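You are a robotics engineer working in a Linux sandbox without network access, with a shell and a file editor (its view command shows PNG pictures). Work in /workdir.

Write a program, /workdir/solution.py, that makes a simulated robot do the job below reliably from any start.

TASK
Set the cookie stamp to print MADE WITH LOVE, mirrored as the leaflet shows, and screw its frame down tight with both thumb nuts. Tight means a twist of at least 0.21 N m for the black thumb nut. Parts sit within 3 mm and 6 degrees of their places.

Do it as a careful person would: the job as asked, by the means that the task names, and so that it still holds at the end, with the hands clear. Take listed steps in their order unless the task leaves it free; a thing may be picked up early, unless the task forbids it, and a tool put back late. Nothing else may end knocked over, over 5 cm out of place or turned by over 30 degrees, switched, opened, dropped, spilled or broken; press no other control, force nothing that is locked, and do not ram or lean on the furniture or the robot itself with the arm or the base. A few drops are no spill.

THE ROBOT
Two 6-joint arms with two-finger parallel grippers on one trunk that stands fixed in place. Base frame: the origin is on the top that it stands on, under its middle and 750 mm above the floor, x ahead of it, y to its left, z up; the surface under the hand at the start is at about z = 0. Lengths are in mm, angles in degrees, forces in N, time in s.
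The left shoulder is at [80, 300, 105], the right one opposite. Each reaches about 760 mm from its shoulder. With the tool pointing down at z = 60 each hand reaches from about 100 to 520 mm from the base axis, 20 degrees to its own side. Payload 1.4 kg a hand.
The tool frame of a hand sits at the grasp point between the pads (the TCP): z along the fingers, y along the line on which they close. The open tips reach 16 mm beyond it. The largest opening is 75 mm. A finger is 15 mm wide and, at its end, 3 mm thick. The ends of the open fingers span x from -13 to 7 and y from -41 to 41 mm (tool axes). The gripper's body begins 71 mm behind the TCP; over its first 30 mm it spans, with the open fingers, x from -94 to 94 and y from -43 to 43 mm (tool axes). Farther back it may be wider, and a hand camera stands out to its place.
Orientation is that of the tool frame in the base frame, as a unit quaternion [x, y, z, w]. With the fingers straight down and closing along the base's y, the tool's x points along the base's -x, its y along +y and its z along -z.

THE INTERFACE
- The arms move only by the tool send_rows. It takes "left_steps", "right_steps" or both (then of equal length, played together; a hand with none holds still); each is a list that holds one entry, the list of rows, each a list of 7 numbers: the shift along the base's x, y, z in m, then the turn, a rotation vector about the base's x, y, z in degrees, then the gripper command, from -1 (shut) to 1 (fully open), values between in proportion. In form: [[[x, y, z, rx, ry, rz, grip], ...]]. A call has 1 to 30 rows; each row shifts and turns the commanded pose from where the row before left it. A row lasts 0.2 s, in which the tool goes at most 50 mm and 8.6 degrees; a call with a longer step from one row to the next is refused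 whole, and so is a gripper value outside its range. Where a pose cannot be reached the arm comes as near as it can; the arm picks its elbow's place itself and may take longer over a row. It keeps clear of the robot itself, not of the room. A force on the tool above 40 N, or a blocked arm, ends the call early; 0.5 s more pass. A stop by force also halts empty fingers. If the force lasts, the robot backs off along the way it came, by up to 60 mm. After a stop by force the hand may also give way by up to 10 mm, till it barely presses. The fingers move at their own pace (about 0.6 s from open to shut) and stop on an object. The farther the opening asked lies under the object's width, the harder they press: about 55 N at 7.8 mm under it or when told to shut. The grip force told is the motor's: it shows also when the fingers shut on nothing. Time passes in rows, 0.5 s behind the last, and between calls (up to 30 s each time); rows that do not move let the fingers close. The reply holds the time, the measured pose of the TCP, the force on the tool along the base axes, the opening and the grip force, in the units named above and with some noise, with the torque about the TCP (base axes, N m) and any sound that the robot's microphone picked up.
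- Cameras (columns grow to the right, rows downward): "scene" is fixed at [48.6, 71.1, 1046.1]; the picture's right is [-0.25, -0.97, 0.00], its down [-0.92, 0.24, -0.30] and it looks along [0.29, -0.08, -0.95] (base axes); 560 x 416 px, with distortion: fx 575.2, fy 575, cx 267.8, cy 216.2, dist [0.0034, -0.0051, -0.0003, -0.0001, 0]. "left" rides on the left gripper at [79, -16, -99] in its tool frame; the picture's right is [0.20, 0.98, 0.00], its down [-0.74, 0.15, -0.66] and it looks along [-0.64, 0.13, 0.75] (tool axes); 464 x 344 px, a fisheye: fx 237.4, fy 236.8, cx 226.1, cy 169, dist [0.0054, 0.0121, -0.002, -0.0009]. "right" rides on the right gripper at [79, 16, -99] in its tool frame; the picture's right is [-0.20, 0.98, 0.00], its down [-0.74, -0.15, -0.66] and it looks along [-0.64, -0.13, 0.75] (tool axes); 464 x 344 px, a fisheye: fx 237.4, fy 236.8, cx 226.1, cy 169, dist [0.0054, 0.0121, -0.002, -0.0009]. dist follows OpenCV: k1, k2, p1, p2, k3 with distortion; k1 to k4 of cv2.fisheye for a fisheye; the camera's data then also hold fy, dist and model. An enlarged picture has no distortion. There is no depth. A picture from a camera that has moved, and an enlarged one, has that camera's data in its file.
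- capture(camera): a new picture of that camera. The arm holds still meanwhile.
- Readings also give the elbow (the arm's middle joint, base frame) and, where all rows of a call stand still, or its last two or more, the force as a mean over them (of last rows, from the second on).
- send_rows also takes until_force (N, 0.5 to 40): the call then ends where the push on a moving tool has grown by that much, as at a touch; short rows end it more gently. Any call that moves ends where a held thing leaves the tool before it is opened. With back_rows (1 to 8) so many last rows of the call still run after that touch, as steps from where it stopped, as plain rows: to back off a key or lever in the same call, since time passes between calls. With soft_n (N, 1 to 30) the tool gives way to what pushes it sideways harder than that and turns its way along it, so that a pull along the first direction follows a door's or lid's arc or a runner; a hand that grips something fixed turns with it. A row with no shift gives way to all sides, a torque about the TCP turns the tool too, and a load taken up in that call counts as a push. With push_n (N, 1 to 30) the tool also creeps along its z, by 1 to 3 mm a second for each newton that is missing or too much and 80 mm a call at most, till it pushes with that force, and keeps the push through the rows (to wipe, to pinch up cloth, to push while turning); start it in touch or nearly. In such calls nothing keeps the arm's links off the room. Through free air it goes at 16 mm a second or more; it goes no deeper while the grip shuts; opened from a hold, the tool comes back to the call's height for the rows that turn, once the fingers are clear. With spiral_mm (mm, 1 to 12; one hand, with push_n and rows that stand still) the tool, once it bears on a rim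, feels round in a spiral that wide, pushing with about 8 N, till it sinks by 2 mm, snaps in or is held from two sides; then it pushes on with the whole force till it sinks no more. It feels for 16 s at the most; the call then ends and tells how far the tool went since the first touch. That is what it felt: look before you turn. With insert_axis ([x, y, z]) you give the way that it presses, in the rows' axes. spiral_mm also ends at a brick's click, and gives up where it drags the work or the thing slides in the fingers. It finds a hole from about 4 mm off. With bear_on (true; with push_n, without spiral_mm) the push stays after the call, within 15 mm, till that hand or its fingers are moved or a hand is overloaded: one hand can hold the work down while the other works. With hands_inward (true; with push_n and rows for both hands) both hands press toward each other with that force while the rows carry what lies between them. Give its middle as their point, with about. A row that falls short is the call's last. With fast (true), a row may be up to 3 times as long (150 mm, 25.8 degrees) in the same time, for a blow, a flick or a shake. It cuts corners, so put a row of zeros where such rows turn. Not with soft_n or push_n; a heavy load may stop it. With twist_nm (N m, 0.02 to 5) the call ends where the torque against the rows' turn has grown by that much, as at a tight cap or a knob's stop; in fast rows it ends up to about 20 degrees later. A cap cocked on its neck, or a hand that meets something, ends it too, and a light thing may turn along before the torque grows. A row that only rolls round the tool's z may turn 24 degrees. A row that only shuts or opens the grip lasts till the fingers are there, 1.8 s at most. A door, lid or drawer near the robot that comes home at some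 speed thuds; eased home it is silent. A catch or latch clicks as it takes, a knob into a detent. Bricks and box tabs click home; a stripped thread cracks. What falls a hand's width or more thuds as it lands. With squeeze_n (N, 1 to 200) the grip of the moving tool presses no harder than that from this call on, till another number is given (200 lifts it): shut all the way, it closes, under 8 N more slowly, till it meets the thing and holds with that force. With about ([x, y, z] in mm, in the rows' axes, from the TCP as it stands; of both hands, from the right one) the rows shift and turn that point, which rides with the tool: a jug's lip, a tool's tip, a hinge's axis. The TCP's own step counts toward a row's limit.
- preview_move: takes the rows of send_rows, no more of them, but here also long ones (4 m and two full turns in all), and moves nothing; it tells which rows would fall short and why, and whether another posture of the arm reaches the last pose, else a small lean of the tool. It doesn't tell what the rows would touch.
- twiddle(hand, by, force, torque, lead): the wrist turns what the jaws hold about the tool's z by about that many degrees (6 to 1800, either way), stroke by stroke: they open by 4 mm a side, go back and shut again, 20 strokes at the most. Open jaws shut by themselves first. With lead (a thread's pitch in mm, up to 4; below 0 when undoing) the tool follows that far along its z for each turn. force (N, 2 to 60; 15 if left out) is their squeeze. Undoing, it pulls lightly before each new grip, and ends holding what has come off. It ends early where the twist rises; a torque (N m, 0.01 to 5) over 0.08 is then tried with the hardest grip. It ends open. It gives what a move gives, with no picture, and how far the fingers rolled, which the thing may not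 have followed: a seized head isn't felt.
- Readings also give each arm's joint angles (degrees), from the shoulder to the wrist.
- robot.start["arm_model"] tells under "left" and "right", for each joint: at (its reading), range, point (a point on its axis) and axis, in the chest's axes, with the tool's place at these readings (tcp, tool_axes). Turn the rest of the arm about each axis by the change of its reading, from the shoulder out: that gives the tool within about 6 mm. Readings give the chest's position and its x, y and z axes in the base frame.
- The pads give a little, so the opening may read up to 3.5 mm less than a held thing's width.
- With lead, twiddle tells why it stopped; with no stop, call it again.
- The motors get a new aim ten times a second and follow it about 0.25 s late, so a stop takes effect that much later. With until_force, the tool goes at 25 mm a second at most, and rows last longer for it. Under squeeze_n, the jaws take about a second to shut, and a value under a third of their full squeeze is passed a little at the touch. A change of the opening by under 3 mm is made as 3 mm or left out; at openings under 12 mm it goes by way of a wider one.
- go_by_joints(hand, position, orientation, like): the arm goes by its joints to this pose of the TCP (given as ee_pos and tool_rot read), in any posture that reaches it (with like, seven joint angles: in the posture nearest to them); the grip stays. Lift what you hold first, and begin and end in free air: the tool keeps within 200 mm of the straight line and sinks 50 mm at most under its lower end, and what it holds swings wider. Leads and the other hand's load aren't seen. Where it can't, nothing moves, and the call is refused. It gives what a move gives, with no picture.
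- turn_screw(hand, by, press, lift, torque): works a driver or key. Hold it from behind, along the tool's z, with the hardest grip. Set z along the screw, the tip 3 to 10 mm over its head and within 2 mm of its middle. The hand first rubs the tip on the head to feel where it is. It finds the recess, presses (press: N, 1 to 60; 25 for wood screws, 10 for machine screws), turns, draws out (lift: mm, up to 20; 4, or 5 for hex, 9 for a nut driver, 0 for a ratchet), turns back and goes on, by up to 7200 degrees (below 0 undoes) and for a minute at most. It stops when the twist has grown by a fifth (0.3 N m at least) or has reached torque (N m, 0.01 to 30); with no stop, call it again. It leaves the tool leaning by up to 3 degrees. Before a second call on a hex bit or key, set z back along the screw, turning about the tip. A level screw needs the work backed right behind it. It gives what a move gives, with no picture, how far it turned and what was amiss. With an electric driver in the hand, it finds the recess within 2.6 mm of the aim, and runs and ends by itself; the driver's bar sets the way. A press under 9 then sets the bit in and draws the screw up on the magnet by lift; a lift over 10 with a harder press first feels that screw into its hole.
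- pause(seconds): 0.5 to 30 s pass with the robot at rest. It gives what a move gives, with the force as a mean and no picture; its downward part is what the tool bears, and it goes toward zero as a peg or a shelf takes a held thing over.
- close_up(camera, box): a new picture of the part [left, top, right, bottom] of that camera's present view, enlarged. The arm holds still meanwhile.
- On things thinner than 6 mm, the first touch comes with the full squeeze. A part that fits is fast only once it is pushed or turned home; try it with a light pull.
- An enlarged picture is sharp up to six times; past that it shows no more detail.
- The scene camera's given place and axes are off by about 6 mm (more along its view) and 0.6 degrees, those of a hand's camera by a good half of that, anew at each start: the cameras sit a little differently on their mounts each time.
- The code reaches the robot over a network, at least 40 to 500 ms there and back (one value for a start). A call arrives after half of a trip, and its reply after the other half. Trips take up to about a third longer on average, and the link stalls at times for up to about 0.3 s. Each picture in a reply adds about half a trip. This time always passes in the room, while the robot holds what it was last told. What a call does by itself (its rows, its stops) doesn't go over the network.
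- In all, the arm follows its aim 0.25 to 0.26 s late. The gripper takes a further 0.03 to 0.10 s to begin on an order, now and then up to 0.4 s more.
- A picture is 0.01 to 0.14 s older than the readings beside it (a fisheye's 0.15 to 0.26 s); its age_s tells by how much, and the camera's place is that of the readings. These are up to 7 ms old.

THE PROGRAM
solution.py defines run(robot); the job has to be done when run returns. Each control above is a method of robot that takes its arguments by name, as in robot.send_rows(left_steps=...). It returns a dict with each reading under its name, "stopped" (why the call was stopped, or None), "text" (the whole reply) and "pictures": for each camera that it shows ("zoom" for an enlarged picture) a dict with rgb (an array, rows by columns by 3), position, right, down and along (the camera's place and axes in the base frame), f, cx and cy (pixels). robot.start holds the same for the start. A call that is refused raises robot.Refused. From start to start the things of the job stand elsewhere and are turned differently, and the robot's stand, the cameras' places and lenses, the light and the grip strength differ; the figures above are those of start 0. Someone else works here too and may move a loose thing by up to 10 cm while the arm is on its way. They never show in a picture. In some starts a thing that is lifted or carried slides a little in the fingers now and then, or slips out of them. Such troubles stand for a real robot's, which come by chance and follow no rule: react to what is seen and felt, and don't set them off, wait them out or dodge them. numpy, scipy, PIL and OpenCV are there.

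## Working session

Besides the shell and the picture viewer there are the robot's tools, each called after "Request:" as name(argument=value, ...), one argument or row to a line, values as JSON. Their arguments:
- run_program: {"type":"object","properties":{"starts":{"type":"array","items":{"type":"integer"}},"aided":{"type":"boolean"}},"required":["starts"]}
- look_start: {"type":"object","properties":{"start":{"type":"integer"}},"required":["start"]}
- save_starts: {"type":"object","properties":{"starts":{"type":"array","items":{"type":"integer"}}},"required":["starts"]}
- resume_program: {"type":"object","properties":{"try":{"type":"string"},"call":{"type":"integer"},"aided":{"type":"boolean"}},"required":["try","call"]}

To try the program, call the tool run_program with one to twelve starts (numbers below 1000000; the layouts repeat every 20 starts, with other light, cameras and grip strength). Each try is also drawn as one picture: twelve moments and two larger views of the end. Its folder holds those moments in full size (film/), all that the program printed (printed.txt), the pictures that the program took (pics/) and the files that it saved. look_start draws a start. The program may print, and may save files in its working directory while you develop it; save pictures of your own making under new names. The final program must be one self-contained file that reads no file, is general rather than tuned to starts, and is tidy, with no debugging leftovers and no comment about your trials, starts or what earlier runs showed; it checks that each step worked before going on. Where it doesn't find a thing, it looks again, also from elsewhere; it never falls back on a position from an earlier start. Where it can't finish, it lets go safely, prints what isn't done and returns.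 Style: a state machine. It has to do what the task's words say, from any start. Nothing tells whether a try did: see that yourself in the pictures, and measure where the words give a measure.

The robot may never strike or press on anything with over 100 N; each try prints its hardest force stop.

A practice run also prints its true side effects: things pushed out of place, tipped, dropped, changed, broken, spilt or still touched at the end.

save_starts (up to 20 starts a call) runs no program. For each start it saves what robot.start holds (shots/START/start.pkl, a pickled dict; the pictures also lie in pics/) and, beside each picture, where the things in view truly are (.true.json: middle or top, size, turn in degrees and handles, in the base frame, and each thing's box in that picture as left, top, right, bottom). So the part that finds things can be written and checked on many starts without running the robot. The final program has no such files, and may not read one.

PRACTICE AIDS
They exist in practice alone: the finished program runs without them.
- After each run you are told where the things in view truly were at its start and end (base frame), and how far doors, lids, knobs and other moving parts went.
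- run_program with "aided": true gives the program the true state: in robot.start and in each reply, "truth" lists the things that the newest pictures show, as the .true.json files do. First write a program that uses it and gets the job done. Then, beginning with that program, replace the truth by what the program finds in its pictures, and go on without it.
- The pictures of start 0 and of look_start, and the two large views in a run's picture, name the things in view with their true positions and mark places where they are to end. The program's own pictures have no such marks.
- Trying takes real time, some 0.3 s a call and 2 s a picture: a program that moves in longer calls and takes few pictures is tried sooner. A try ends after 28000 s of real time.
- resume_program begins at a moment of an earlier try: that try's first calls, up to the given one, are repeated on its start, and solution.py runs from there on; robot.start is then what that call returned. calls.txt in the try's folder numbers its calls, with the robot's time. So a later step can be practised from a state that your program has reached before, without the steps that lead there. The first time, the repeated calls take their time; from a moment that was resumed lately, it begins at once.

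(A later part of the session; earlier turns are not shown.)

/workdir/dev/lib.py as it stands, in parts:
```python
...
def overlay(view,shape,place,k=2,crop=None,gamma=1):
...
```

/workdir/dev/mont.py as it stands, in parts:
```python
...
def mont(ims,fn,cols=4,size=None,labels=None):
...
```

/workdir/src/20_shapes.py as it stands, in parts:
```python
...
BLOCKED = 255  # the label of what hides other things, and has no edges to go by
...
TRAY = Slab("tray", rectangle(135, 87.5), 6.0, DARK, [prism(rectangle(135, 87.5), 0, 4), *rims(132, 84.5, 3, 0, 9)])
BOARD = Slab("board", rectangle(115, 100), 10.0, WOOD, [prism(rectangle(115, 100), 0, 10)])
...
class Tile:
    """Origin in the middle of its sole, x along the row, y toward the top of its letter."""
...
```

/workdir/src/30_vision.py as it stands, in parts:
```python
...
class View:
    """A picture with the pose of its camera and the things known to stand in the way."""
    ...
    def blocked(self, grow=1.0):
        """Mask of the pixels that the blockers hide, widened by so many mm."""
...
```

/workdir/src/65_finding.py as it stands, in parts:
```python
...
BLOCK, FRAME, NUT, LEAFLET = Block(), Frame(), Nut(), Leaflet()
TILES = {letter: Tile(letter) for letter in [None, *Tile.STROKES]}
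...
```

```bash
cd /workdir && cat src/85_handling.py src/90_job.py dev/hook.py dev/lib.py dev/mont.py
```

```text
# ----------------------------------------------------------------------------------------------
# Picking up, putting down and setting in
# ----------------------------------------------------------------------------------------------

RUN_UP = 15.0  # mm from which the hand comes down to a pose that it has to hit well


def reach(arm, tool):
    angles = arm.angles_for(tool, -0.5)
    if angles is None:
        raise Mishap(f"the {arm.side} arm does not reach the pose")
    return angles


def hover(place, angles, rise):
    """Travels to so many mm above these angles and settles there."""
    arm = place.arm
    goal = arm.above(angles, rise)
    arm.travel(arm.above(goal, RUN_UP), place.tall)
    arm.settle(goal, RUN_UP)


def pick_up(place, arm, thing, grasp):
    place.use(arm).opening = opening_for(grasp)
    tips = apply(thing.pose @ grasp.tool, hand_points(arm.opening)[0])[:, 2].min()
    rise = thing.points[:, 2].max() + 12 - tips
    for _ in range(3):
        before = thing.pose
        hover(place, reach(arm, thing.pose @ grasp.tool), rise)
        if not place.measure(thing):
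            place.things.remove(thing)
            raise Mishap(f"the {thing.shape.name} is not where it was")
        tool = thing.pose @ grasp.tool
        if Planner(place, thing, []).hand_cost(arm, tool, grasp, 0.5) == NEVER:
            raise Mishap(f"the {thing.shape.name} needs another grasp")
        if apart(before, thing.pose) < 6:
            break
    for _ in range(3):
        arm.settle(reach(arm, tool), rise)
        if norm(difference(arm.tool, tool)[:3]) < 1.8:
            break
    arm.grip(0, thing.shape.SQUEEZE)
    slip = difference(tool, arm.tool) * [1, 0, 1, 0, 1, 0]
    place.take(thing, grasp, inv(grasp.tool @ displacement(slip)))
    if not grasp.width - 5 < arm.gap < grasp.width + 4:
        raise Mishap(f"the fingers closed to {arm.gap} mm on the {thing.shape.name}")
    arm.lift(rise + 8)
    place.measure_held()


def let_go(place, rise):
    arm = place.arm
    place.carried.pose = arm.tool @ place.held
    arm.grip(opening_for(place.grasp))
    place.take(None, None, None)
    arm.lift(rise)


def put_down(place, planner):
    """Puts the carried thing on a free spot of the table and has a look at how it came to lie."""
    arm, thing = place.arm, place.carried
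    cost, tool, after = planner.put_down(arm, place.grasp, place.held)
    if cost == NEVER:
        raise Mishap(f"there is no way to put the {thing.shape.name} down")
    hover(place, reach(arm, tool), 20)
    arm.settle(reach(arm, shift(0, 0, 0.5) @ tool), 20)
    let_go(place, 28)
    thing.pose = after
    if lean_of(planner.start) < 30 and place.measure(thing):
        return
    place.things.remove(thing)
    found = examine_tile(place, thing.middle) if isinstance(thing.shape, Tile) else None
    if not found:
        raise Mishap(f"the {thing.shape.name} is not where it was put")
    place.things.append(found)


def line_up(place, seat, entry, rise, tolerance):
    """Brings the carried thing to just above its seat, which is given in the block's axes.

    Returns the angles at which it enters, so many mm above the seat. Only the shoulder has to turn
    from here to there, so the other joints, which can't make small moves, stay as they are.
    """
    arm, origin = place.arm, np.zeros(3)

    def gate():
        return place.block.pose @ shift(0, 0, entry) @ seat

    def entering(angles, height=0.0):
        return arm.swung(angles, apply(place.held, origin), gate()[2, 3] + height)

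    hover(place, reach(arm, gate() @ inv(place.held)), rise)
    for attempt in range(8):
        place.measure_held()
        place.measure_block()
        landing = arm.tool_at(entering(arm.angles + arm.play)) @ place.held
        probes = np.vstack(place.carried.shape.solids)
        miss = norm((apply(landing, probes) - apply(gate(), probes))[:, :2], axis=1).max()
        if attempt > 0 and miss < tolerance * (1 + attempt / 7):
            return entering(arm.angles)
        arm.settle(entering(reach(arm, gate() @ inv(place.held)), 4.5), rise - 4.5)
    raise Mishap(f"the {place.carried.shape.name} could not be lined up")


def set_tile(place, seat):
    arm, tile = place.arm, place.carried
    entry = line_up(place, seat, Block.POCKET_DEPTH - 2.5, 24, 1.1)
    deep = arm.swung(entry, place.held[:3, 3], (place.block.pose @ seat)[2, 3] + 2.5)
    arm.follow(arm.steps(arm.angles, deep, 2.5))
    let_go(place, 24)
    tile.pose = place.block.pose @ seat


def set_frame(place, seat):
    arm, frame = place.arm, place.carried
    entry = line_up(place, seat, Block.STUD_HEIGHT - 1, 20, 1.1)
    deep = arm.swung(entry, place.held[:3, 3], (place.block.pose @ seat)[2, 3] + 11)
    arm.follow(arm.steps(arm.angles, deep, 2))
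    arm.follow(arm.steps(arm.angles, reach(arm, place.block.pose @ seat @ inv(place.held)), 2))
    let_go(place, 30)
    frame.pose = place.block.pose @ seat


# ----------------------------------------------------------------------------------------------
# The job as a state machine: each state is a method that returns the next one
# ----------------------------------------------------------------------------------------------

# As the leaflet shows it from above: mirrored, top row first, and an M upside down for the W.
PRINT = "EDAM" "HTIW" "EVOL"
TILE_SEATS = [(letter.replace("W", "M"), shift(x, y, -Block.POCKET_DEPTH) @ spin(180 * (letter == "W")))
              for letter, (x, y) in zip(PRINT, Block.POCKETS)]
FRAME_SEAT = shift(0, 0, Frame.THICKNESS)


class Job:
    MOST_SETBACKS = 40

    def __init__(self, robot):
        self.robot, self.place = robot, Workplace(robot)
        self.errand = None  # the thing to move, and the seats in the block's axes that would do for it
        self.surveys = Counter()

    def run(self):
        state, setbacks = self.calibrate, 0
        while state:
            try:
                state = state()
            except (Mishap, self.robot.Refused) as trouble:
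                print(f"Setback: {trouble}.")
                setbacks += 1
                state = self.recover if setbacks < self.MOST_SETBACKS else None

    # What is done so far

    def sits(self, thing, seat):
        target = nearest_turn(self.place.block.pose @ seat, thing.pose, thing.shape.SYMMETRY)
        error = difference(target, thing.pose)
        return thing is not self.place.carried and norm(error[:3]) < 2.5 and norm(error[3:]) < 6

    def seated_tiles(self):
        return {index: tile for index, (letter, seat) in enumerate(TILE_SEATS)
                for tile in self.place.every(TILES[letter]) if self.sits(tile, seat)}

    # States

    def calibrate(self):
        calibrate(self.place)
        survey_tiles(self.place, 0)
        survey_fittings(self.place, 0)
        return self.choose

    def choose(self):
        if len(self.seated_tiles()) < len(TILE_SEATS):
            return self.choose_tile
        frame = self.place.one(FRAME)
        if not frame or not self.sits(frame, FRAME_SEAT):
            return self.choose_frame
        return self.choose_nut

    def choose_tile(self):
        """Takes on a tile of the first row that isn't full."""
        place, seated = self.place, self.seated_tiles()
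        loose = [tile for tile in place.every(Tile) if tile not in seated.values()]
        row = min(index // 4 for index in range(len(TILE_SEATS)) if index not in seated)
        wanted = [TILE_SEATS[index] for index in range(4 * row, 4 * row + 4) if index not in seated]
        errands = [(tile, [seat @ spin(yaw) for yaw in range(0, 360, tile.shape.SYMMETRY)])
                   for letter, seat in wanted for tile in loose if tile.shape.letter == letter]
        errands += [(tile, []) for tile in loose if tile.shape.letter is None or place.on_block(tile)]
        errands.sort(key=lambda errand: not place.on_block(errand[0]))
        return self.take_on(errands) or self.search_tiles

    def choose_frame(self):
        errands = [(frame, [FRAME_SEAT, FRAME_SEAT @ spin(180)]) for frame in self.place.every(FRAME)]
        return self.take_on(errands) or self.search_fittings

    def choose_nut(self):
        return None

    def planner(self):
        thing, seats = self.errand
        return Planner(self.place, thing, [self.place.block.pose @ seat for seat in seats])

    def take_on(self, errands):
        """Picks up the thing of the first errand that can be done."""
        for self.errand in errands:
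            cost, arm, grasp = self.planner().pick()
            if cost < NEVER:
                pick_up(self.place, arm, self.errand[0], grasp)
                return self.carry
        return None

    def carry(self):
        place, planner = self.place, self.planner()
        thing = place.carried
        cost, target = planner.insertion_at(place.arm, place.grasp, place.held)
        if cost == NEVER:
            put_down(place, planner)
            return self.choose
        seat = inv(place.block.pose) @ target
        {Tile: set_tile, Frame: set_frame}[type(thing.shape)](place, seat)
        place.measure_block()
        if not place.measure(thing, 2.0):
            place.things.remove(thing)
            raise Mishap(f"the {thing.shape.name} is not seen in its place")
        if not self.sits(thing, seat):
            raise Mishap(f"the {thing.shape.name} does not sit right")
        print(f"The {thing.shape.name} is in its place.")
        return self.choose

    def search_tiles(self):
        self.surveys["tiles"] += 1
        if self.surveys["tiles"] > 6:
            return None
        survey_tiles(self.place, self.surveys["tiles"])
        return self.choose

    def search_fittings(self):
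        self.surveys["fittings"] += 1
        if self.surveys["fittings"] > 6:
            return None
        survey_fittings(self.place, self.surveys["fittings"])
        return self.choose

    def recover(self):
        place = self.place
        if not place.block:
            return self.calibrate
        if place.carried and place.arm.gap < place.grasp.width - 5:
            place.things.remove(place.carried)
            place.take(None, None, None)
            return self.search_tiles
        return self.carry if place.carried else self.choose


def run(robot):
    Job(robot).run()
# ---- development hooks ----
import pickle,time,os,traceback,builtins
np.set_printoptions(precision=1,suppress=True,linewidth=200)
LOG=open('log.txt','w',buffering=1);T={'t':0,'n':0};VIEWS=[]
def log(*a): builtins.print(f"[{T['t']:.0f}s c{T['n']}]",*a,file=LOG)
def print(*a): log('>>',*a);builtins.print(f"{T['t']:.0f}",*a)
def dump(v): 
    d=dict(v.__dict__);d['rgb']=v.rgb.clip(0,255).astype(np.uint8);return d
def wrapf(owner,name,after):
    g=globals() if owner is None else None
    f=g[name] if g else getattr(owner,name)
    def w(*a,**k):
        r=f(*a,**k);after(r,*a,**k);return r
    if g: g[name]=w
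    else: setattr(owner,name,w)
def _call(r,arm,control,*a,**k):
    T['t']=r['time'];T['n']+=1
    extra=[l for l in r['text'].split('\n') if l.strip() and ':' not in l[:24]]
    if r['stopped'] or extra or control!='send_rows': log('  call',control,r['stopped'],extra)
wrapf(Arm,'call',_call)
def _look(v,*a,**k): T['n']+=1
wrapf(Arm,'look',_look)
os.makedirs('fits',exist_ok=True);NF=[0]
def _best(f,views,shape,*a,**k):
    NF[0]+=1;pickle.dump(([dump(v) for v in views],getattr(shape,'name','fingers'),getattr(shape,'foot_label',1),f.pose,a,k),open(f'fits/{NF[0]}.pkl','wb'))
    log(f'    fit#{NF[0]}',getattr(shape,'name','fingers'),f'{f.support:.2f}/{f.count}',f.pose[:3,3],f'yaw {yaw_of(f.pose):.1f} lean {lean_of(f.pose):.1f}')
wrapf(None,'best_fit',_best);wrapf(None,'agreed_pose',_best)
def _settle(r,arm,goal,rise): log('    settle',arm.side,difference(arm.tool_at(goal),arm.tool),'F',np.array(arm.reply[arm.side+'_wrist_force']))
wrapf(Arm,'settle',_settle)
wrapf(Arm,'grip',lambda r,arm,*a:log('    grip',a,arm.gap,'tool',arm.tool[:3,3],'F',np.array(arm.reply[arm.side+'_wrist_force'])))
wrapf(Workplace,'measure_held',lambda r,p:log('    held vs grasp',difference(np.eye(4),p.held@p.grasp.tool@np.eye(4)) if 0 else np.r_[(p.held-inv(p.grasp.tool))[:3,3],rotation_vector(p.held@p.grasp.tool)]))
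def _cal(r,p):
    for a in p.arms: log(a.side,'offsets',a.offsets,a.tool_offset[:3,3],difference(a.read_mount,a.mount))
    log('block',p.block.pose[:3,3],yaw_of(p.block.pose))
wrapf(None,'calibrate',_cal)
def _sv(r,p,*a): log('things',*[f"{t.shape.name[:8]}{t.middle.round().astype(int).tolist()}{'' if lean_of(t.pose)<5 else round(lean_of(t.pose))}" for t in p.things])
wrapf(None,'survey_tiles',_sv);wrapf(None,'survey_fittings',_sv)
def _ov(vs,*a): NF[0]+=1;pickle.dump(([dump(v) for v in vs],None,1,None,(),{}),open(f'fits/{NF[0]}.pkl','wb'));log('overviews #',NF[0])
wrapf(None,'overviews',_ov)
wrapf(Planner,'pick',lambda r,p:log('PICK',p.thing.shape.name,p.start[:3,3],round(r[0]),r[1] and r[1].side,r[2] and (r[2].width,(p.start@r[2].tool)[:3,2].round(2).tolist()),f'cpu {time.process_time():.0f}'))
_sits=Job.sits
def _carry(r,job):
    t,seats=job.errand
    if seats and job.place.on_block(t): log('  RESULT',t.shape.name,min((difference(job.place.block.pose@s,t.pose) for s in seats),key=norm))
wrapf(Job,'carry',_carry)
def _lu(r,place,seat,entry,*a): log('    lined up',difference(place.block.pose@shift(0,0,entry)@seat,place.arm.tool_at(r+place.arm.play)@place.held))
wrapf(None,'line_up',_lu)
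def save_state(job,tag):
    p=job.place
    pickle.dump(dict(arms=[{k:v for k,v in a.__dict__.items() if k not in('robot','reply','chain')} for a in p.arms],chains=[a.chain.__dict__ for a in p.arms],arm=p.arms.index(p.arm),things=[(t.shape.name,t.pose) for t in p.things]),open(f'state_{tag}.pkl','wb'))
SHAPES={s.name:s for s in[BLOCK,FRAME,NUT,LEAFLET,TRAY,BOARD,*TILES.values()]}
def load_state(robot,fn):
    d=pickle.load(open(fn,'rb'));job=Job.__new__(Job);real=robot.start
    class R0: start=pickle.load(open('/workdir/shots/0/start.pkl','rb'))
    job.__init__(R0);job.robot=robot;p=job.place
    for a,s,c in zip(p.arms,d['arms'],d['chains']): a.__dict__.update(s);a.robot=robot;a.chain.__dict__.update(c)
    p.arm=p.arms[d['arm']];p.things=[Thing(SHAPES[n],P) for n,P in d['things']];return job
_choose=Job.choose
def _ch(job):
    if not job.place.carried: save_state(job,T['n']);log('STATE',T['n'])
    return _choose(job)
Job.choose=_ch
_run=run
def run(robot):
    try: _run(robot)
    except Exception: log(traceback.format_exc());raise
    finally: log('END cpu',time.process_time())
import glob,sys,pickle,json,time
sys.path.insert(0,'/workdir/dev')
from mont import mont
for _f in sorted(glob.glob('/workdir/src/*.py')): exec(compile(open(_f).read(),_f,'exec'))
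np.set_printoptions(precision=2,suppress=True,linewidth=200)
def campose(p): return pose(Rotation.from_matrix(np.array([p['right'],p['down'],p['along']],float).T).as_matrix(),p['position'])
def overlay(view,shape,place,k=2,crop=None,gamma=1):
    im=np.clip(255*(view.rgb/255)**gamma,0,255).astype(np.uint8)
    im=cv2.resize(im,None,fx=k,fy=k,interpolation=cv2.INTER_CUBIC)
    pts,n,kind=outline_points(view,shape.parts(apply(inv(place),view.eye)),place,shape.edges,view.blocked(),shape.spacing)
    uv=(view.project(apply(place,pts))+.5)*k-.5
    for (u,v),c in zip(uv,kind): cv2.circle(im,(int(round(u*16)),int(round(v*16))),12,[(0,255,0),(0,120,255),(255,255,0),(0,255,255)][c%4],-1,cv2.LINE_AA,4)
    if crop and len(uv):
        c=(uv.min(0)+uv.max(0))/2;h=int(np.ptp(uv,axis=0).max()/2+crop*k)
        im=cv2.getRectSubPix(im,(2*h,2*h),tuple(np.round(c)))
    return im
def measured(view,shape,place,reach=1.0):
    pts,n,kind=outline_points(view,shape.parts(apply(inv(place),view.eye)),place,shape.edges,view.blocked(),shape.spacing)
    w=apply(place,pts);uv=view.project(w);sc=view.scale(np.median(w,axis=0))
    o,c=find_edges(view,uv,n,kind,shape.edges,max(2,reach*sc));k=c>.5
    return uv[k]+o[k,None]*n[k],n[k],np.array([list(shape.edges)[i][0] for i in kind[k]]),sc
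def edge_dist(view,shape,place,m):
    uv,n,lab,sc=m;A=[];B=[];L=[]
    for p,l in shape.parts(apply(inv(place),view.eye)):
        px=view.project(apply(place,p));h=px[cv2.convexHull(px.astype('f4'),returnPoints=False).ravel()];A.append(h);B.append(np.roll(h,-1,0));L+=[l]*len(h)
    A=np.vstack(A);B=np.vstack(B);t=B-A;ln=norm(t,axis=1)+1e-9;t=t/ln[:,None];N=t[:,::-1]*[1,-1]
    d=uv[:,None]-A;a=(d*t).sum(2);s=(d*N).sum(2);D=np.hypot(a-np.clip(a,0,ln),s)+100*((n@N.T<.8)|(lab[:,None]!=np.array(L)))
    i=D.argmin(1);r=np.arange(len(i));return np.clip(s[r,i],-20,20)/sc
def refine_dims(items,make,d0,sig=(50,50,50,20,20,20),dsig=1.0,reach=1.0,rounds=2):
    """items: [views, pose, extra]; make(dims, extra)->shape"""
    d=np.array(d0,float);d0=d.copy();n=len(d)
    for it in range(rounds):
        M=[[measured(v,make(d,getattr(v,'extra',e)),T,reach) for v in vs] for vs,T,e in items]
        H=np.diag(1/np.broadcast_to(dsig,(n,))**2);g=H@(d0-d);back=[];allr=[]
        for (vs,T,e),ms in zip(items,M):
            f=lambda dd,x: np.concatenate([edge_dist(v,make(dd,getattr(v,'extra',e)),T@displacement(x),m) for v,m in zip(vs,ms)])
            r=f(d,np.zeros(6));Jd=np.array([(r-f(d+np.eye(n)[i]*.02,np.zeros(6)))/.02 for i in range(n)]).T;Jx=np.array([(r-f(d,np.eye(6)[i]*.02))/.02 for i in range(6)]).T
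            w=1/(1+(r/.4)**2)**2/.2**2*((np.abs(Jd).max(1)<5)&(np.abs(Jx).max(1)<8));allr.append(r)
            Hx=np.linalg.inv(Jx.T@(Jx*w[:,None])+np.diag(1/np.array(sig)**2.));Hdx=Jd.T@(Jx*w[:,None]);gx=Jx.T@(w*r)
            H+=Jd.T@(Jd*w[:,None])-Hdx@Hx@Hdx.T;g+=Jd.T@(w*r)-Hdx@Hx@gx;back.append((Hx,Hdx,gx))
        dd=np.linalg.solve(H,g);d=d+dd
        for itx,(Hx,Hdx,gx) in zip(items,back): itx[1]=itx[1]@displacement(Hx@(gx-Hdx.T@dd))
        print(it,d,'mad',np.median(np.abs(np.concatenate(allr))).round(3))
    return d
import numpy as np, cv2
def mont(ims,fn,cols=4,size=None,labels=None):
    ims=[np.ascontiguousarray(i if i.ndim==3 else np.dstack([i]*3)).astype(np.uint8) for i in ims]
    if size: ims=[cv2.resize(i,(size,int(i.shape[0]*size/i.shape[1])),interpolation=cv2.INTER_AREA if i.shape[1]>size else cv2.INTER_CUBIC) for i in ims]
    h=max(i.shape[0] for i in ims);w=max(i.shape[1] for i in ims)
    W=np.zeros((h*((len(ims)+cols-1)//cols),w*cols,3),np.uint8)
    for k,i in enumerate(ims):
        i=i.copy()
        cv2.putText(i,str(labels[k] if labels else k),(3,14),0,.5,(0,255,0),1)
        W[k//cols*h:k//cols*h+i.shape[0],k%cols*w:k%cols*w+i.shape[1]]=i
    cv2.imwrite('/workdir/view/'+fn,W[:,:,::-1])
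```

```bash
cd /workdir && sed -i "s/extra=\[l for l in r\['text'\].split('\\\\n') if l.strip() and ':' not in l\[:24\]\]/extra=[l for l in r['text'].split('\\\\n') if l.strip() and ':' not in l[:24] and 'joints allow' not in l]/" dev/hook.py && grep -n "extra=" dev/hook.py; grep -v 'joints allow' runs/012_start1/log.txt | awk -F'[][s]' '$2>195' | cut -c1-150 | head -130
```

```text
18:    extra=[l for l in r['text'].split('\n') if l.strip() and ':' not in l[:24] and 'joints allow' not in l]
[200s c103]     fit#49 thumb nut 0.92/396 [ 286.7 -301.9   26.4] yaw 4.3 lean 2.2
[200s c103] things block[274, -99, 22] tray[339, 194, 6] leaflet[590, -64, 113]30 tile O[295, 343, 11] tile I[234, 331, 12] tile K[333, 291, 15] tile 
[200s c103] STATE 103
[200s c103] PICK tile E [272.1 153.3   3.9] 15 left (13.7, [-0.02, 0.01, -1.0]) cpu 21
[217s c107]     settle left [ 2.6 -3.9  5.9  0.4  1.2  0.9] F [ 0.2  0.8 -0.6]
[217s c108]     fit#50 tile E 0.83/263 [270.2 153.    5. ] yaw -68.8 lean 0.7
[221s c109]     settle left [ 1.  -0.4  0.6  0.1 -0.   0.3] F [-0.5  0.9 -0.2]
[223s c110]     grip (0, 25) 13.3 tool [269.3 155.3  33.4] F [-1.6  1.8 -0.9]
[225s c112]     fit#51 tile E 0.81/104 [270.1 153.   36.5] yaw -68.9 lean 1.7
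[225s c112]     held vs grasp [-0.3 -0.  -0.8 -0.1  2.7 -0.2]
[236s c114]     settle left [-2.   6.3  1.1 -0.8 -0.5  0.2] F [ 1.7 -3.6  0.5]
[236s c115]     fit#52 tile E 0.82/105 [324.1 -99.2  47.3] yaw -126.4 lean 1.2
[236s c115]     held vs grasp [-1.   0.1  0.6  0.   3.4  0.4]
[236s c116]     fit#53 block 1.00/588 [ 274.4 -100.7   31.4] yaw -126.0 lean 0.2
[240s c117]     settle left [ 3.4 -8.2  2.5  2.3  1.1  0.1] F [ 0.3 -0.4 -1.2]
[240s c118]     fit#54 tile E 0.81/107 [316.1 -86.4  31.2] yaw -125.8 lean 1.6
[240s c118]     held vs grasp [-0.6  0.1  0.  -0.2  3.3 -0.1]
[240s c119]     fit#55 block 0.99/515 [273.5 -98.9  29.5] yaw -126.1 lean 0.1
[244s c120]     settle left [-2.   0.9  0.9  0.1 -0.1  0.2] F [ 4.  -6.5  1.3]
[244s c121]     fit#56 tile E 0.80/104 [319.7 -95.9  30.3] yaw -126.4 lean 0.3
[244s c121]     held vs grasp [-0.9  0.2  0.5 -0.1  3.6  0. ]
[244s c122]     fit#57 block 0.99/531 [ 274.3 -100.1   30.9] yaw -125.8 lean 0.2
[249s c123]     settle left [-0.6 -1.5  0.1  0.2  0.1  0.4] F [ 1.9 -2.9  0.8]
[249s c124]     fit#58 tile E 0.79/104 [319.5 -94.   33. ] yaw -126.2 lean 0.6
[249s c124]     held vs grasp [-0.9  0.2  0.5 -0.2  3.6 -0. ]
[249s c125]     fit#59 block 0.99/547 [272.1 -99.8  29.5] yaw -126.2 lean 0.1
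[249s c125]     lined up [-0.8 -0.   0.1 -0.1  0.1 -0.1]
[253s c127]     grip (23,) 23.0 tool [321.7 -90.5  58.7] F [ 1.7 -1.9  1.7]
[256s c129]     fit#60 block 1.00/643 [272.1 -99.4  28.5] yaw -126.2 lean 0.3
[256s c130]     fit#61 tile E 0.83/233 [319.6 -91.5  21.5] yaw -126.3 lean 2.1
[256s c130] >> Setback: the tile E does not sit right.
[256s c130] STATE 130
[256s c130] PICK tile E [319.6 -91.5  21.5] 13 left (13.7, [0.02, 0.03, -1.0]) cpu 22
[266s c132]     settle left [ 1.2 -0.   1.8 -0.1 -0.2  0.1] F [ 3.6 -3.8  1.4]
[266s c133]     fit#62 tile E 0.83/236 [317.6 -95.8  21.2] yaw -126.4 lean 1.2
[270s c134]     settle left [ 1.1  1.1 -2.3  0.1 -0.1  0.1] F [ 1.3 -1.6  0.9]
[274s c135]     settle left [ 2.4 -1.2  1.8 -0.2  0.1 -0.1] F [ 1.9 -1.4  0. ]
[279s c136]     settle left [ 1.7  1.2 -2.1  0.1  0.1  0. ] F [ 0.8 -1.6  0.7]
[280s c137]     grip (0, 25) 13.3 tool [315.8 -98.1  52.4] F [-0.7  0.3 -0.4]
[283s c139]     fit#63 tile E 0.83/145 [317.9 -94.3  50.4] yaw -126.6 lean 1.5
[283s c139]     held vs grasp [-3.5  0.2  4.3  0.   0.2  0. ]
[289s c141]     settle left [ 0.6 -1.3  1.1  0.1 -0.1  0.1] F [ 0.9 -1.8  0.5]
[289s c142]     fit#64 tile E 0.82/146 [319.5 -94.7  48.7] yaw -126.3 lean 0.4
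[289s c142]     held vs grasp [-3.5  0.2  4.4 -0.1  0.2  0. ]
[289s c143]     fit#65 block 1.00/639 [ 273.3 -100.4   29.1] yaw -125.9 lean 0.6
[293s c144]     settle left [ 2.   1.8  2.7 -0.4  0.1  0.2] F [-1.7  2.7 -2. ]
[293s c145]     fit#66 tile E 0.80/145 [317.4 -95.3  28. ] yaw -126.2 lean 0.6
[293s c145]     held vs grasp [-3.5  0.2  4.3 -0.1 -0.   0.1]
[293s c146]     fit#67 block 1.00/601 [272.2 -99.9  28. ] yaw -125.8 lean 0.5
[298s c147]     settle left [ 1.6  0.2 -0.  -0.   0.1  0.1] F [-0.4  1.2 -1. ]
[298s c148]     fit#68 tile E 0.79/146 [317.8 -95.6  29.7] yaw -126.0 lean 0.6
[298s c148]     held vs grasp [-3.4  0.2  4.2 -0.1  0.1  0.1]
[298s c149]     fit#69 block 1.00/606 [ 271.5 -101.1   29.1] yaw -126.1 lean 0.7
[298s c149]     lined up [ 0.3 -0.4  0.1  0.1 -0.   0.2]
[302s c151]     grip (23,) 23.0 tool [315.1 -99.2  61.9] F [-0.9  3.2  0.7]
[304s c153]     fit#70 block 1.00/607 [ 271.5 -100.5   28.4] yaw -126.1 lean 0.7
[304s c154]     fit#71 tile E 0.78/242 [316.9 -95.5  20.7] yaw -126.0 lean 1.4
[304s c154] >> The tile E is in its place.
[304s c154]   RESULT tile E [ 1.4 -0.1  1.8 -0.2 -0.8  0.1]
[304s c154] STATE 154
[304s c154] PICK tile D [438.1 172.   -2. ] 45 left (13.7, [0.03, -0.16, -0.99]) cpu 22
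[315s c156]     settle left [-0.  -0.1  0.2  0.4  0.2 -0. ] F [ 0.4 -0.3 -0.2]
[315s c157]     fit#72 tile D 0.92/268 [437.1 171.   -1.4] yaw 101.6 lean 0.5
[319s c158]     settle left [ 0.3 -0.1 -0.3  0.1  0.  -0.1] F [-1.4  0.9 -0.3]
[320s c159]     grip (0, 25) 13.3 tool [436.4 174.5  28.6] F [1.  0.3 0.5]
[323s c161]     fit#73 tile D 0.70/144 [435.6 172.3  25.9] yaw 101.5 lean 1.1
[323s c161]     held vs grasp [1.6 0.1 0.2 0.1 0.5 0.1]
[334s c164]     settle left [-4.  -0.8 -6.1  0.6  0.3 -0.9] F [ 1.9 -3.7  1.9]
[334s c165]     fit#74 tile D 0.78/139 [ 308.5 -111.4   56.1] yaw -125.5 lean 3.0
[334s c165]     held vs grasp [1.6 0.2 0.3 0.  0.7 0.3]
[334s c166]     fit#75 block 1.00/622 [ 273.2 -100.4   28.8] yaw -126.0 lean 0.6
[338s c167]     settle left [-0.2  2.2 -3.3  0.2  0.3 -0.1] F [-1.3  2.9 -0.8]
[338s c168]     fit#76 tile D 0.77/141 [ 305.3 -111.6   33.8] yaw -125.8 lean 0.7
[338s c168]     held vs grasp [ 1.7  0.2  0.3 -0.3  0.8  0.1]
[338s c169]     fit#77 block 1.00/558 [ 273.2 -100.2   28.4] yaw -125.8 lean 0.6
[343s c170]     settle left [ 1.8  0.3  2.7 -0.5  0.   0.2] F [ 1.6 -3.8  1.4]
[343s c171]     fit#78 tile D 0.78/138 [ 306.1 -112.6   26.9] yaw -125.7 lean 0.9
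[343s c171]     held vs grasp [ 1.7  0.3  0.4 -0.3  0.9 -0.1]
[343s c172]     fit#79 block 1.00/544 [ 272.  -101.6   29. ] yaw -126.0 lean 0.5
[343s c172]     lined up [-0.5  0.   0.  -0.2 -0.4  0.3]
[347s c174]     grip (23,) 23.0 tool [ 304.8 -113.9   53.2] F [-0.4  2.3  0.6]
[349s c176]     fit#80 block 1.00/549 [ 272.1 -101.4   29.4] yaw -126.0 lean 0.6
[349s c177]     fit#81 tile D 0.86/244 [ 305.  -113.4   21.9] yaw -125.8 lean 0.9
[349s c177] >> The tile D is in its place.
[349s c177]   RESULT tile D [ 1.1 -0.3  1.8 -0.3  0.5  0.3]
[349s c177] STATE 177
[349s c177] PICK tile A [342.2 260.5   3.5] 25 left (13.7, [-0.03, 0.18, -0.98]) cpu 23
[358s c179]     settle left [ 1.8  2.2  0.3 -0.4  0.   0.1] F [ 0.6  0.4 -0.8]
[358s c180]     fit#82 tile A 0.98/232 [342.5 259.8   2.9] yaw 95.1 lean 1.0
[362s c181]     settle left [ 0.3  0.3  1.5 -0.1  0.1 -0. ] F [-1.2 -0.1  0.3]
[364s c182]     grip (0, 25) 13.3 tool [342.8 256.   31.1] F [-1.4  0.  -0.5]
[366s c184]     fit#83 tile A 0.83/115 [342.4 260.3  36. ] yaw 93.9 lean 1.4
[366s c184]     held vs grasp [-0.5  0.1 -0.8  1.7  1.7  1. ]
[383s c187]     settle left [-0.1  0.3  2.8  0.7  0.2  1. ] F [ 0.9 -0.3  0.1]
[387s c188]     settle left [-1.3 -1.5 -0.3  0.2 -0.1  0.3] F [ 0.5  2.1 -1.1]
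[388s c189]     grip (23,) 23.4 tool [191.9 -16.4  29.8] F [0.6 0.1 0.7]
[391s c191]     fit#84 tile A 0.96/264 [188.9 -18.5   1.3] yaw -149.1 lean 0.4
[391s c191] STATE 191
[391s c191] PICK tile A [188.9 -18.5   1.3] 20 right (13.7, [0.29, 0.17, -0.94]) cpu 23
[410s c195]     settle right [ 0.  -2.3 -0.   0.  -0.3  0.3] F [ 0.2 -0.2  0.5]
[410s c196]     fit#85 tile A 0.93/241 [191.3 -15.1   3.2] yaw -149.1 lean 1.7
[414s c197]     settle right [-0.4  0.1 -0.   0.2  0.1  0.3] F [-0.4 -0.7 -0.2]
[416s c198]     grip (0, 25) 13.3 tool [186.3 -18.2  33. ] F [-0.5 -0.5  0. ]
[419s c200]     fit#86 tile A 0.81/127 [193.2 -13.2  34.2] yaw -148.3 lean 2.3
[419s c200]     held vs grasp [-0.8  0.1  1.9 -1.9  2.2 -0.4]
[427s c202]     settle right [ 1.7 -0.2 -0.5  0.1  0.1  0.2] F [-1.1 -0.5 -0.1]
[427s c203]     fit#87 tile A 0.79/125 [ 293.  -131.2   49.8] yaw -128.4 lean 1.3
[427s c203]     held vs grasp [-1.2 -0.6  2.9  0.3  2.6  1. ]
[427s c204]     fit#88 block 0.99/567 [274.6 -98.6  29.5] yaw -125.6 lean 0.8
[431s c205]     settle right [-0.   0.3  3.1 -0.1  0.5  0.2] F [ 0.9  0.5 -0.4]
[431s c206]     fit#89 tile A 0.78/124 [ 296.5 -125.5   28.6] yaw -123.4 lean 2.2
[431s c206]     held vs grasp [-0.9  0.   2.3 -2.1  2.6 -0.5]
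[431s c207]     fit#90 block 0.99/529 [274.9 -98.8  29.3] yaw -125.8 lean 0.8
[436s c208]     settle right [ 3.3 -1.1  0.3 -0.3  0.2  0. ] F [-0.2  0.9 -0.2]
[436s c209]     fit#91 tile A 0.76/121 [ 296.4 -129.3   29.1] yaw -125.0 lean 1.7
[436s c209]     held vs grasp [-1.3  0.1  2.6 -2.8  2.3 -1. ]
[436s c210]     fit#92 block 0.99/534 [275.3 -99.7  29.4] yaw -125.7 lean 0.9
[440s c211]     settle right [-0.7 -0.9  1.1  0.2  0.1  0.2] F [0.8 1.1 0.4]
[440s c212]     fit#93 tile A 0.78/124 [ 298.7 -127.7   30.5] yaw -126.5 lean 1.3
[440s c212]     held vs grasp [-0.8  0.1  2.1 -2.3  2.5 -0.6]
[440s c213]     fit#94 block 0.99/528 [275.7 -99.8  29.4] yaw -125.7 lean 0.8
[440s c213]     lined up [-0.5  0.7  0.   0.4 -0.2 -0.8]
[445s c215]     grip (23,) 23.0 tool [ 292.4 -134.1   54.7] F [0.2 0.4 0.5]
[447s c217]     fit#95 block 0.99/526 [275.8 -99.6  29.4] yaw -125.7 lean 0.7
[447s c218]     fit#96 tile A 0.86/186 [ 296.3 -129.4   21.1] yaw -125.8 lean 1.6
[447s c218] >> The tile A is in its place.
[447s c218]   RESULT tile A [ 1.6  0.1  1.1  0.8  1.  -0.1]
[447s c218] STATE 218
[447s c218] PICK tile M [437.6 270.2  -1.8] 48 left (13.7, [-0.01, 0.0, -1.0]) cpu 24
[458s c221]     settle left [ 3.9  1.2  4.3 -0.1  0.8 -0.6] F [-0.7  0.9 -0.5]
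```

```bash
cd /workdir && grep -v 'joints allow' runs/012_start1/log.txt | grep -B4 'Setback' | cut -c1-140 | head -70; grep -v 'joints allow' runs/012_start2/log.txt | grep -B3 'Setback' | cut -c1-140 | head -40
```

```text
[249s c125]     lined up [-0.8 -0.   0.1 -0.1  0.1 -0.1]
[253s c127]     grip (23,) 23.0 tool [321.7 -90.5  58.7] F [ 1.7 -1.9  1.7]
[256s c129]     fit#60 block 1.00/643 [272.1 -99.4  28.5] yaw -126.2 lean 0.3
[256s c130]     fit#61 tile E 0.83/233 [319.6 -91.5  21.5] yaw -126.3 lean 2.1
[256s c130] >> Setback: the tile E does not sit right.
--
[534s c250]     held vs grasp [ 0.6  0.  -0.2  0.1  0.  -0.4]
[534s c251]     fit#105 block 0.99/543 [274.8 -99.5  29.5] yaw -125.6 lean 1.0
[538s c252]     settle right [ 3.   0.6  6.2  0.2  0.4 -0.1] F [ 0.7 -0.1  0.3]
[538s c253]     fit#106 tile M -1.00/0 [0. 0. 0.] yaw 0.0 lean 0.0
[538s c253] >> Setback: the tile M is not seen in the fingers.
--
[750s c355] STATE 355
[750s c355] PICK tile M [237.8 187.5   0.5] 21 right (13.7, [0.31, 0.11, -0.94]) cpu 29
[769s c359]     settle right [ 3.9  1.2  7.5  0.4  0.3 -0.1] F [-0.9 -1.1 -1. ]
[769s c360]     fit#148 tile M 0.33/243 [235.4 185.8   3.3] yaw 14.1 lean 2.8
[769s c360] >> Setback: the tile M is not where it was.
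--
[815s c377] STATE 377
[815s c377] PICK tile M [237.5 187.3   0.8] 21 right (13.7, [0.32, 0.1, -0.94]) cpu 31
[828s c380]     settle right [ 2.8 -0.5 11.6  0.9  0.4 -0.1] F [2.  5.7 1. ]
[828s c381]     fit#152 tile M 0.29/252 [234.2 185.    2.6] yaw 13.3 lean 2.0
[828s c381] >> Setback: the tile M is not where it was.
--
[876s c398] STATE 398
[876s c398] PICK tile M [237.6 187.1   0.6] 21 right (13.7, [0.32, 0.11, -0.94]) cpu 35
[889s c401]     settle right [ 5.9 -1.8  7.2  0.9  0.6 -0.5] F [2.3 6.6 0.6]
[889s c402]     fit#156 tile M 0.31/254 [232.3 184.7   5.3] yaw 15.5 lean 1.2
[889s c402] >> Setback: the tile M is not where it was.
--
[935s c419] STATE 419
[935s c419] PICK tile M [237.5 187.    0.8] 20 right (13.7, [0.32, 0.1, -0.94]) cpu 38
[948s c422]     settle right [-2.8 -2.   9.1  0.5 -0.   0.6] F [-0.2 -0.9 -1.4]
[948s c423]     fit#160 tile M 0.31/263 [233.5 184.2   4. ] yaw 13.8 lean 1.4
[948s c423] >> Setback: the tile M is not where it was.
--
[995s c440] STATE 440
[995s c440] PICK tile M [237.7 186.5   0.7] 21 right (13.7, [0.32, 0.11, -0.94]) cpu 41
[1008s c443]     settle right [3.9 3.  8.  0.6 0.5 0.2] F [ 0.8  1.2 -2. ]
[1008s c444]     fit#164 tile M 0.31/267 [235.3 183.9   4. ] yaw 13.1 lean 1.4
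[1008s c444] >> Setback: the tile M is not where it was.
--
[1055s c461] STATE 461
[1055s c461] PICK tile M [237.7 186.3   0.8] 21 right (13.7, [0.32, 0.11, -0.94]) cpu 44
[1069s c464]     settle right [ 4.1 -3.2  8.7  0.9  1.  -0.5] F [ 0.2 -1.1 -1. ]
[1069s c465]     fit#168 tile M 0.32/251 [233.3 183.9   4.8] yaw 16.4 lean 1.5
[1069s c465] >> Setback: the tile M is not where it was.
--
[1115s c482] STATE 482
[1115s c482] PICK tile M [237.7 186.4   0.8] 21 right (13.7, [0.31, 0.11, -0.94]) cpu 47
[1128s c485]     settle right [ 5.1 -1.3 13.4  0.9  1.  -0.3] F [2.5 6.6 0.8]
[1128s c486]     fit#172 tile M 0.30/250 [232.7 183.8   3.6] yaw 14.1 lean 1.8
[1128s c486] >> Setback: the tile M is not where it was.
[287s c138] PICK tile D [290.  382.6   1.2] 18 left (13.7, [0.12, -0.09, -0.99]) cpu 25
[296s c140]     settle left [-1.5 -1.2 -1.7  0.3 -0.3  0.4] F [1.  0.3 0.1]
[296s c141]     fit#64 tile D -1.00/0 [0. 0. 0.] yaw 0.0 lean 0.0
[296s c141] >> Setback: the tile D is not where it was.
--
[296s c141] PICK tile A [273.8 303.6   1.1] 18 left (13.7, [-0.18, 0.09, -0.98]) cpu 25
[303s c143]     settle left [ 0.4 -0.2  1.9 -0.1  0.   0.1] F [-1.3  0.8 -0.2]
[303s c144]     fit#65 tile A -1.00/0 [0. 0. 0.] yaw 0.0 lean 0.0
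[303s c144] >> Setback: the tile A is not where it was.
--
[382s c184] PICK tile D [290.3 382.2   2.6] 17 left (13.7, [0.13, -0.08, -0.99]) cpu 28
[390s c186]     settle left [-0.7  0.6  0.7 -0.  -0.3  0.1] F [-0.3  0.2 -1.5]
[390s c187]     fit#80 tile D -1.00/0 [0. 0. 0.] yaw 0.0 lean 0.0
[390s c187] >> Setback: the tile D is not where it was.
--
[470s c230] PICK tile D [290.2 382.2   2.1] 17 left (13.7, [0.12, -0.08, -0.99]) cpu 31
[477s c232]     settle left [ 1.3 -0.1  1.4  0.3  0.3 -0.3] F [-0.5  0.2 -0.9]
[477s c233]     fit#96 tile D -1.00/0 [0. 0. 0.] yaw 0.0 lean 0.0
[477s c233] >> Setback: the tile D is not where it was.
--
[556s c271]     grip (23,) 23.1 tool [272.7  -4.1  58.1] F [ 0.  -0.7 -0.3]
[558s c273]     fit#110 block 1.00/491 [264.5  30.4  28.2] yaw -174.5 lean 0.1
[558s c274]     fit#111 tile D 0.23/200 [276.3  -3.1  19.5] yaw 160.2 lean 2.1
[558s c274] >> Setback: the tile D is not seen in its place.
```

```bash
cd /workdir && cat > dev/show.py <<'EOF'
"""usage: show.py out.png run:N run:N ...  -> overlays of logged fits"""
import sys; sys.path.insert(0,'/workdir/dev')
from lib import *
SHAPES={s.name:s for s in[BLOCK,FRAME,NUT,LEAFLET,TRAY,BOARD,*TILES.values()]}
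def load_fit(run,n):
    vs,name,foot,P,a,k=pickle.load(open(f'/workdir/runs/{run}/fits/{n}.pkl','rb'))
    views=[]
    for d in vs:
        v=View.__new__(View);v.__dict__.update(d);v.rgb=d['rgb'].astype(np.float32);views.append(v)
    shape=SHAPES.get(name)
    if isinstance(shape,Tile) and foot==BLOCKED: shape=Tile(shape.letter,sunk=True)
    return views,shape,P,a,k
def draw(v,shape,P):
    im=overlay(v,shape,P,k=1) if shape is not None and P is not None and P[:3,3].any() else v.rgb.astype(np.uint8).copy()
    m=v.blocked().astype(np.uint8);c,_=cv2.findContours(m,cv2.RETR_LIST,cv2.CHAIN_APPROX_SIMPLE);cv2.drawContours(im,c,-1,(255,0,0),1)
    return im
if __name__=='__main__':
    ims=[];L=[]
    for s in sys.argv[2:]:
        run,ns=s.split(':')
        for n in ns.split(','):
            views,shape,P,a,k=load_fit(run,n)
            for v in views: ims.append(draw(v,shape,P));L.append(f'{run[-7:]} #{n}')
    mont(ims,sys.argv[1],cols=min(4,len(ims)),size=400,labels=L)
EOF
python dev/show.py a.png 012_start1:106,148,152,61 012_start2:64,65,111,110
```

```text
(no output)
```

View /workdir/view/a.png

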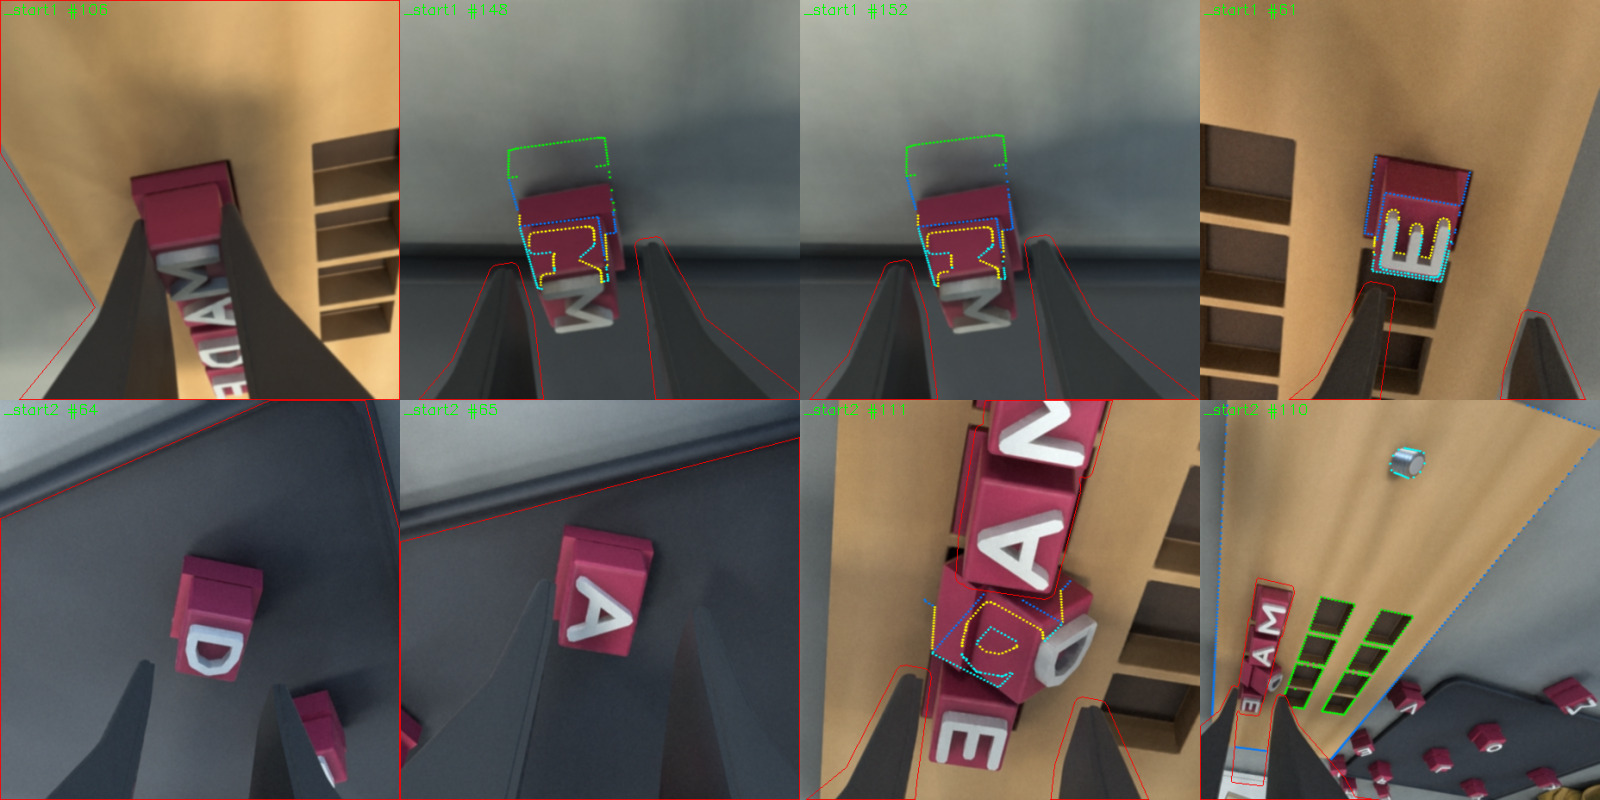

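```bash
cd /workdir && ls runs/012_start1 | head -20 | tr '\n' ' '; sed -n '105,112p' runs/012_start1/calls.txt | cut -c1-400; ls data; ls runs
```

```text
calls.txt film film.png fits log.txt pics printed.txt solution.py state_103.pkl state_130.pkl state_154.pkl state_177.pkl state_191.pkl state_218.pkl state_235.pkl state_277.pkl state_299.pkl state_313.pkl state_333.pkl state_355.pkl 105 209.1 s send_rows
106 213.7 s send_rows
107 217.0 s send_rows
108 217.2 s close_up
109 220.9 s send_rows
110 222.8 s send_rows
111 225.2 s send_rows
112 225.5 s close_up
letters.pkl
letters2.pkl
pnp.pkl
test_out.txt
002_start0
003_start0
004_start0
004_start5
004_start9
005_start0
005_start8
005_start9
006_start17
007_start0
007_start6
007_start8
008_start0
008_start12
008_start7
009_start0
010_start0
010_start7
011_start7
012_start1
012_start2
```

```bash
cd /workdir && cat dev/x2.py; ls runs/008_start0 runs/009_start0 runs/010_start0 runs/011_start7; head -30 runs/011_start7/printed.txt | cut -c1-170
```

```text
import pickle
def run(robot):
    a=Arm(robot,'right');tall=Obstacles([]);rng=np.random.default_rng(0)
    a.travel(shift(330,-150,100)@spin(60)@DOWN,tall)
    aim=a.angles+a.lag;log=[];D=a.STICTION;q0=a.angles.copy()
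    def go(aims):
        nonlocal aim
        rows=[]
        for b in aims:
            A,B=a.chain.forward(aim),a.chain.forward(b);aim=b
            rows.append([*map(float,(B[:3,3]-A[:3,3])/1000),*map(float,rotation_vector(B@inv(A))),1.])
        return a.call('send_rows',right_steps=[rows])
    s=np.array([1,1,-1,-1,1,1.])
    for A,n,h in((.8,2,2),(.8,5,2),(1.5,1,2),(1.5,3,2),(1.5,8,2),(3,3,2),(3,8,2),(1.5,3,0),(1.5,3,4)):
        for k in range(9):
            q=q0+rng.normal(0,.15,6)
            b=q-s*(A+D)
            r=go([(aim+b)/2,b,b,q-s*A]+list(np.linspace(q-s*A+s*D,q+s*D,n+1))+[q+s*D]*h+[q+.1*s*D])
            log.append(((A,n,h),q,a.angles.copy(),a.chain.forward(a.angles)[:3,3]-a.chain.forward(q)[:3,3]))
    log2=[]
    for k in range(6):
        p=a.angles.copy();c=aim.copy();e=np.eye(6)[1]
        go(list(np.linspace(c+e*D,c+e*(D+1.5),4))+[c+e*(D+1.5)]*2);log2.append(a.angles-p);p=a.angles.copy()
        a.call('pause',seconds=4);log2.append(a.angles-p);p=a.angles.copy()
        go([c-e*D]*3+[c]);log2.append(a.angles-p)
    pickle.dump((log,log2),open('x2.pkl','wb'))
runs/008_start0:
calls.txt
film
film.png
pics
printed.txt
solution.py
x1.pkl

runs/009_start0:
calls.txt
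film
film.png
pics
printed.txt
solution.py
x2.pkl

runs/010_start0:
calls.txt
film
film.png
pics
printed.txt
solution.py

runs/011_start7:
calls.txt
film
film.png
pics
printed.txt
solution.py
x2.pkl
```

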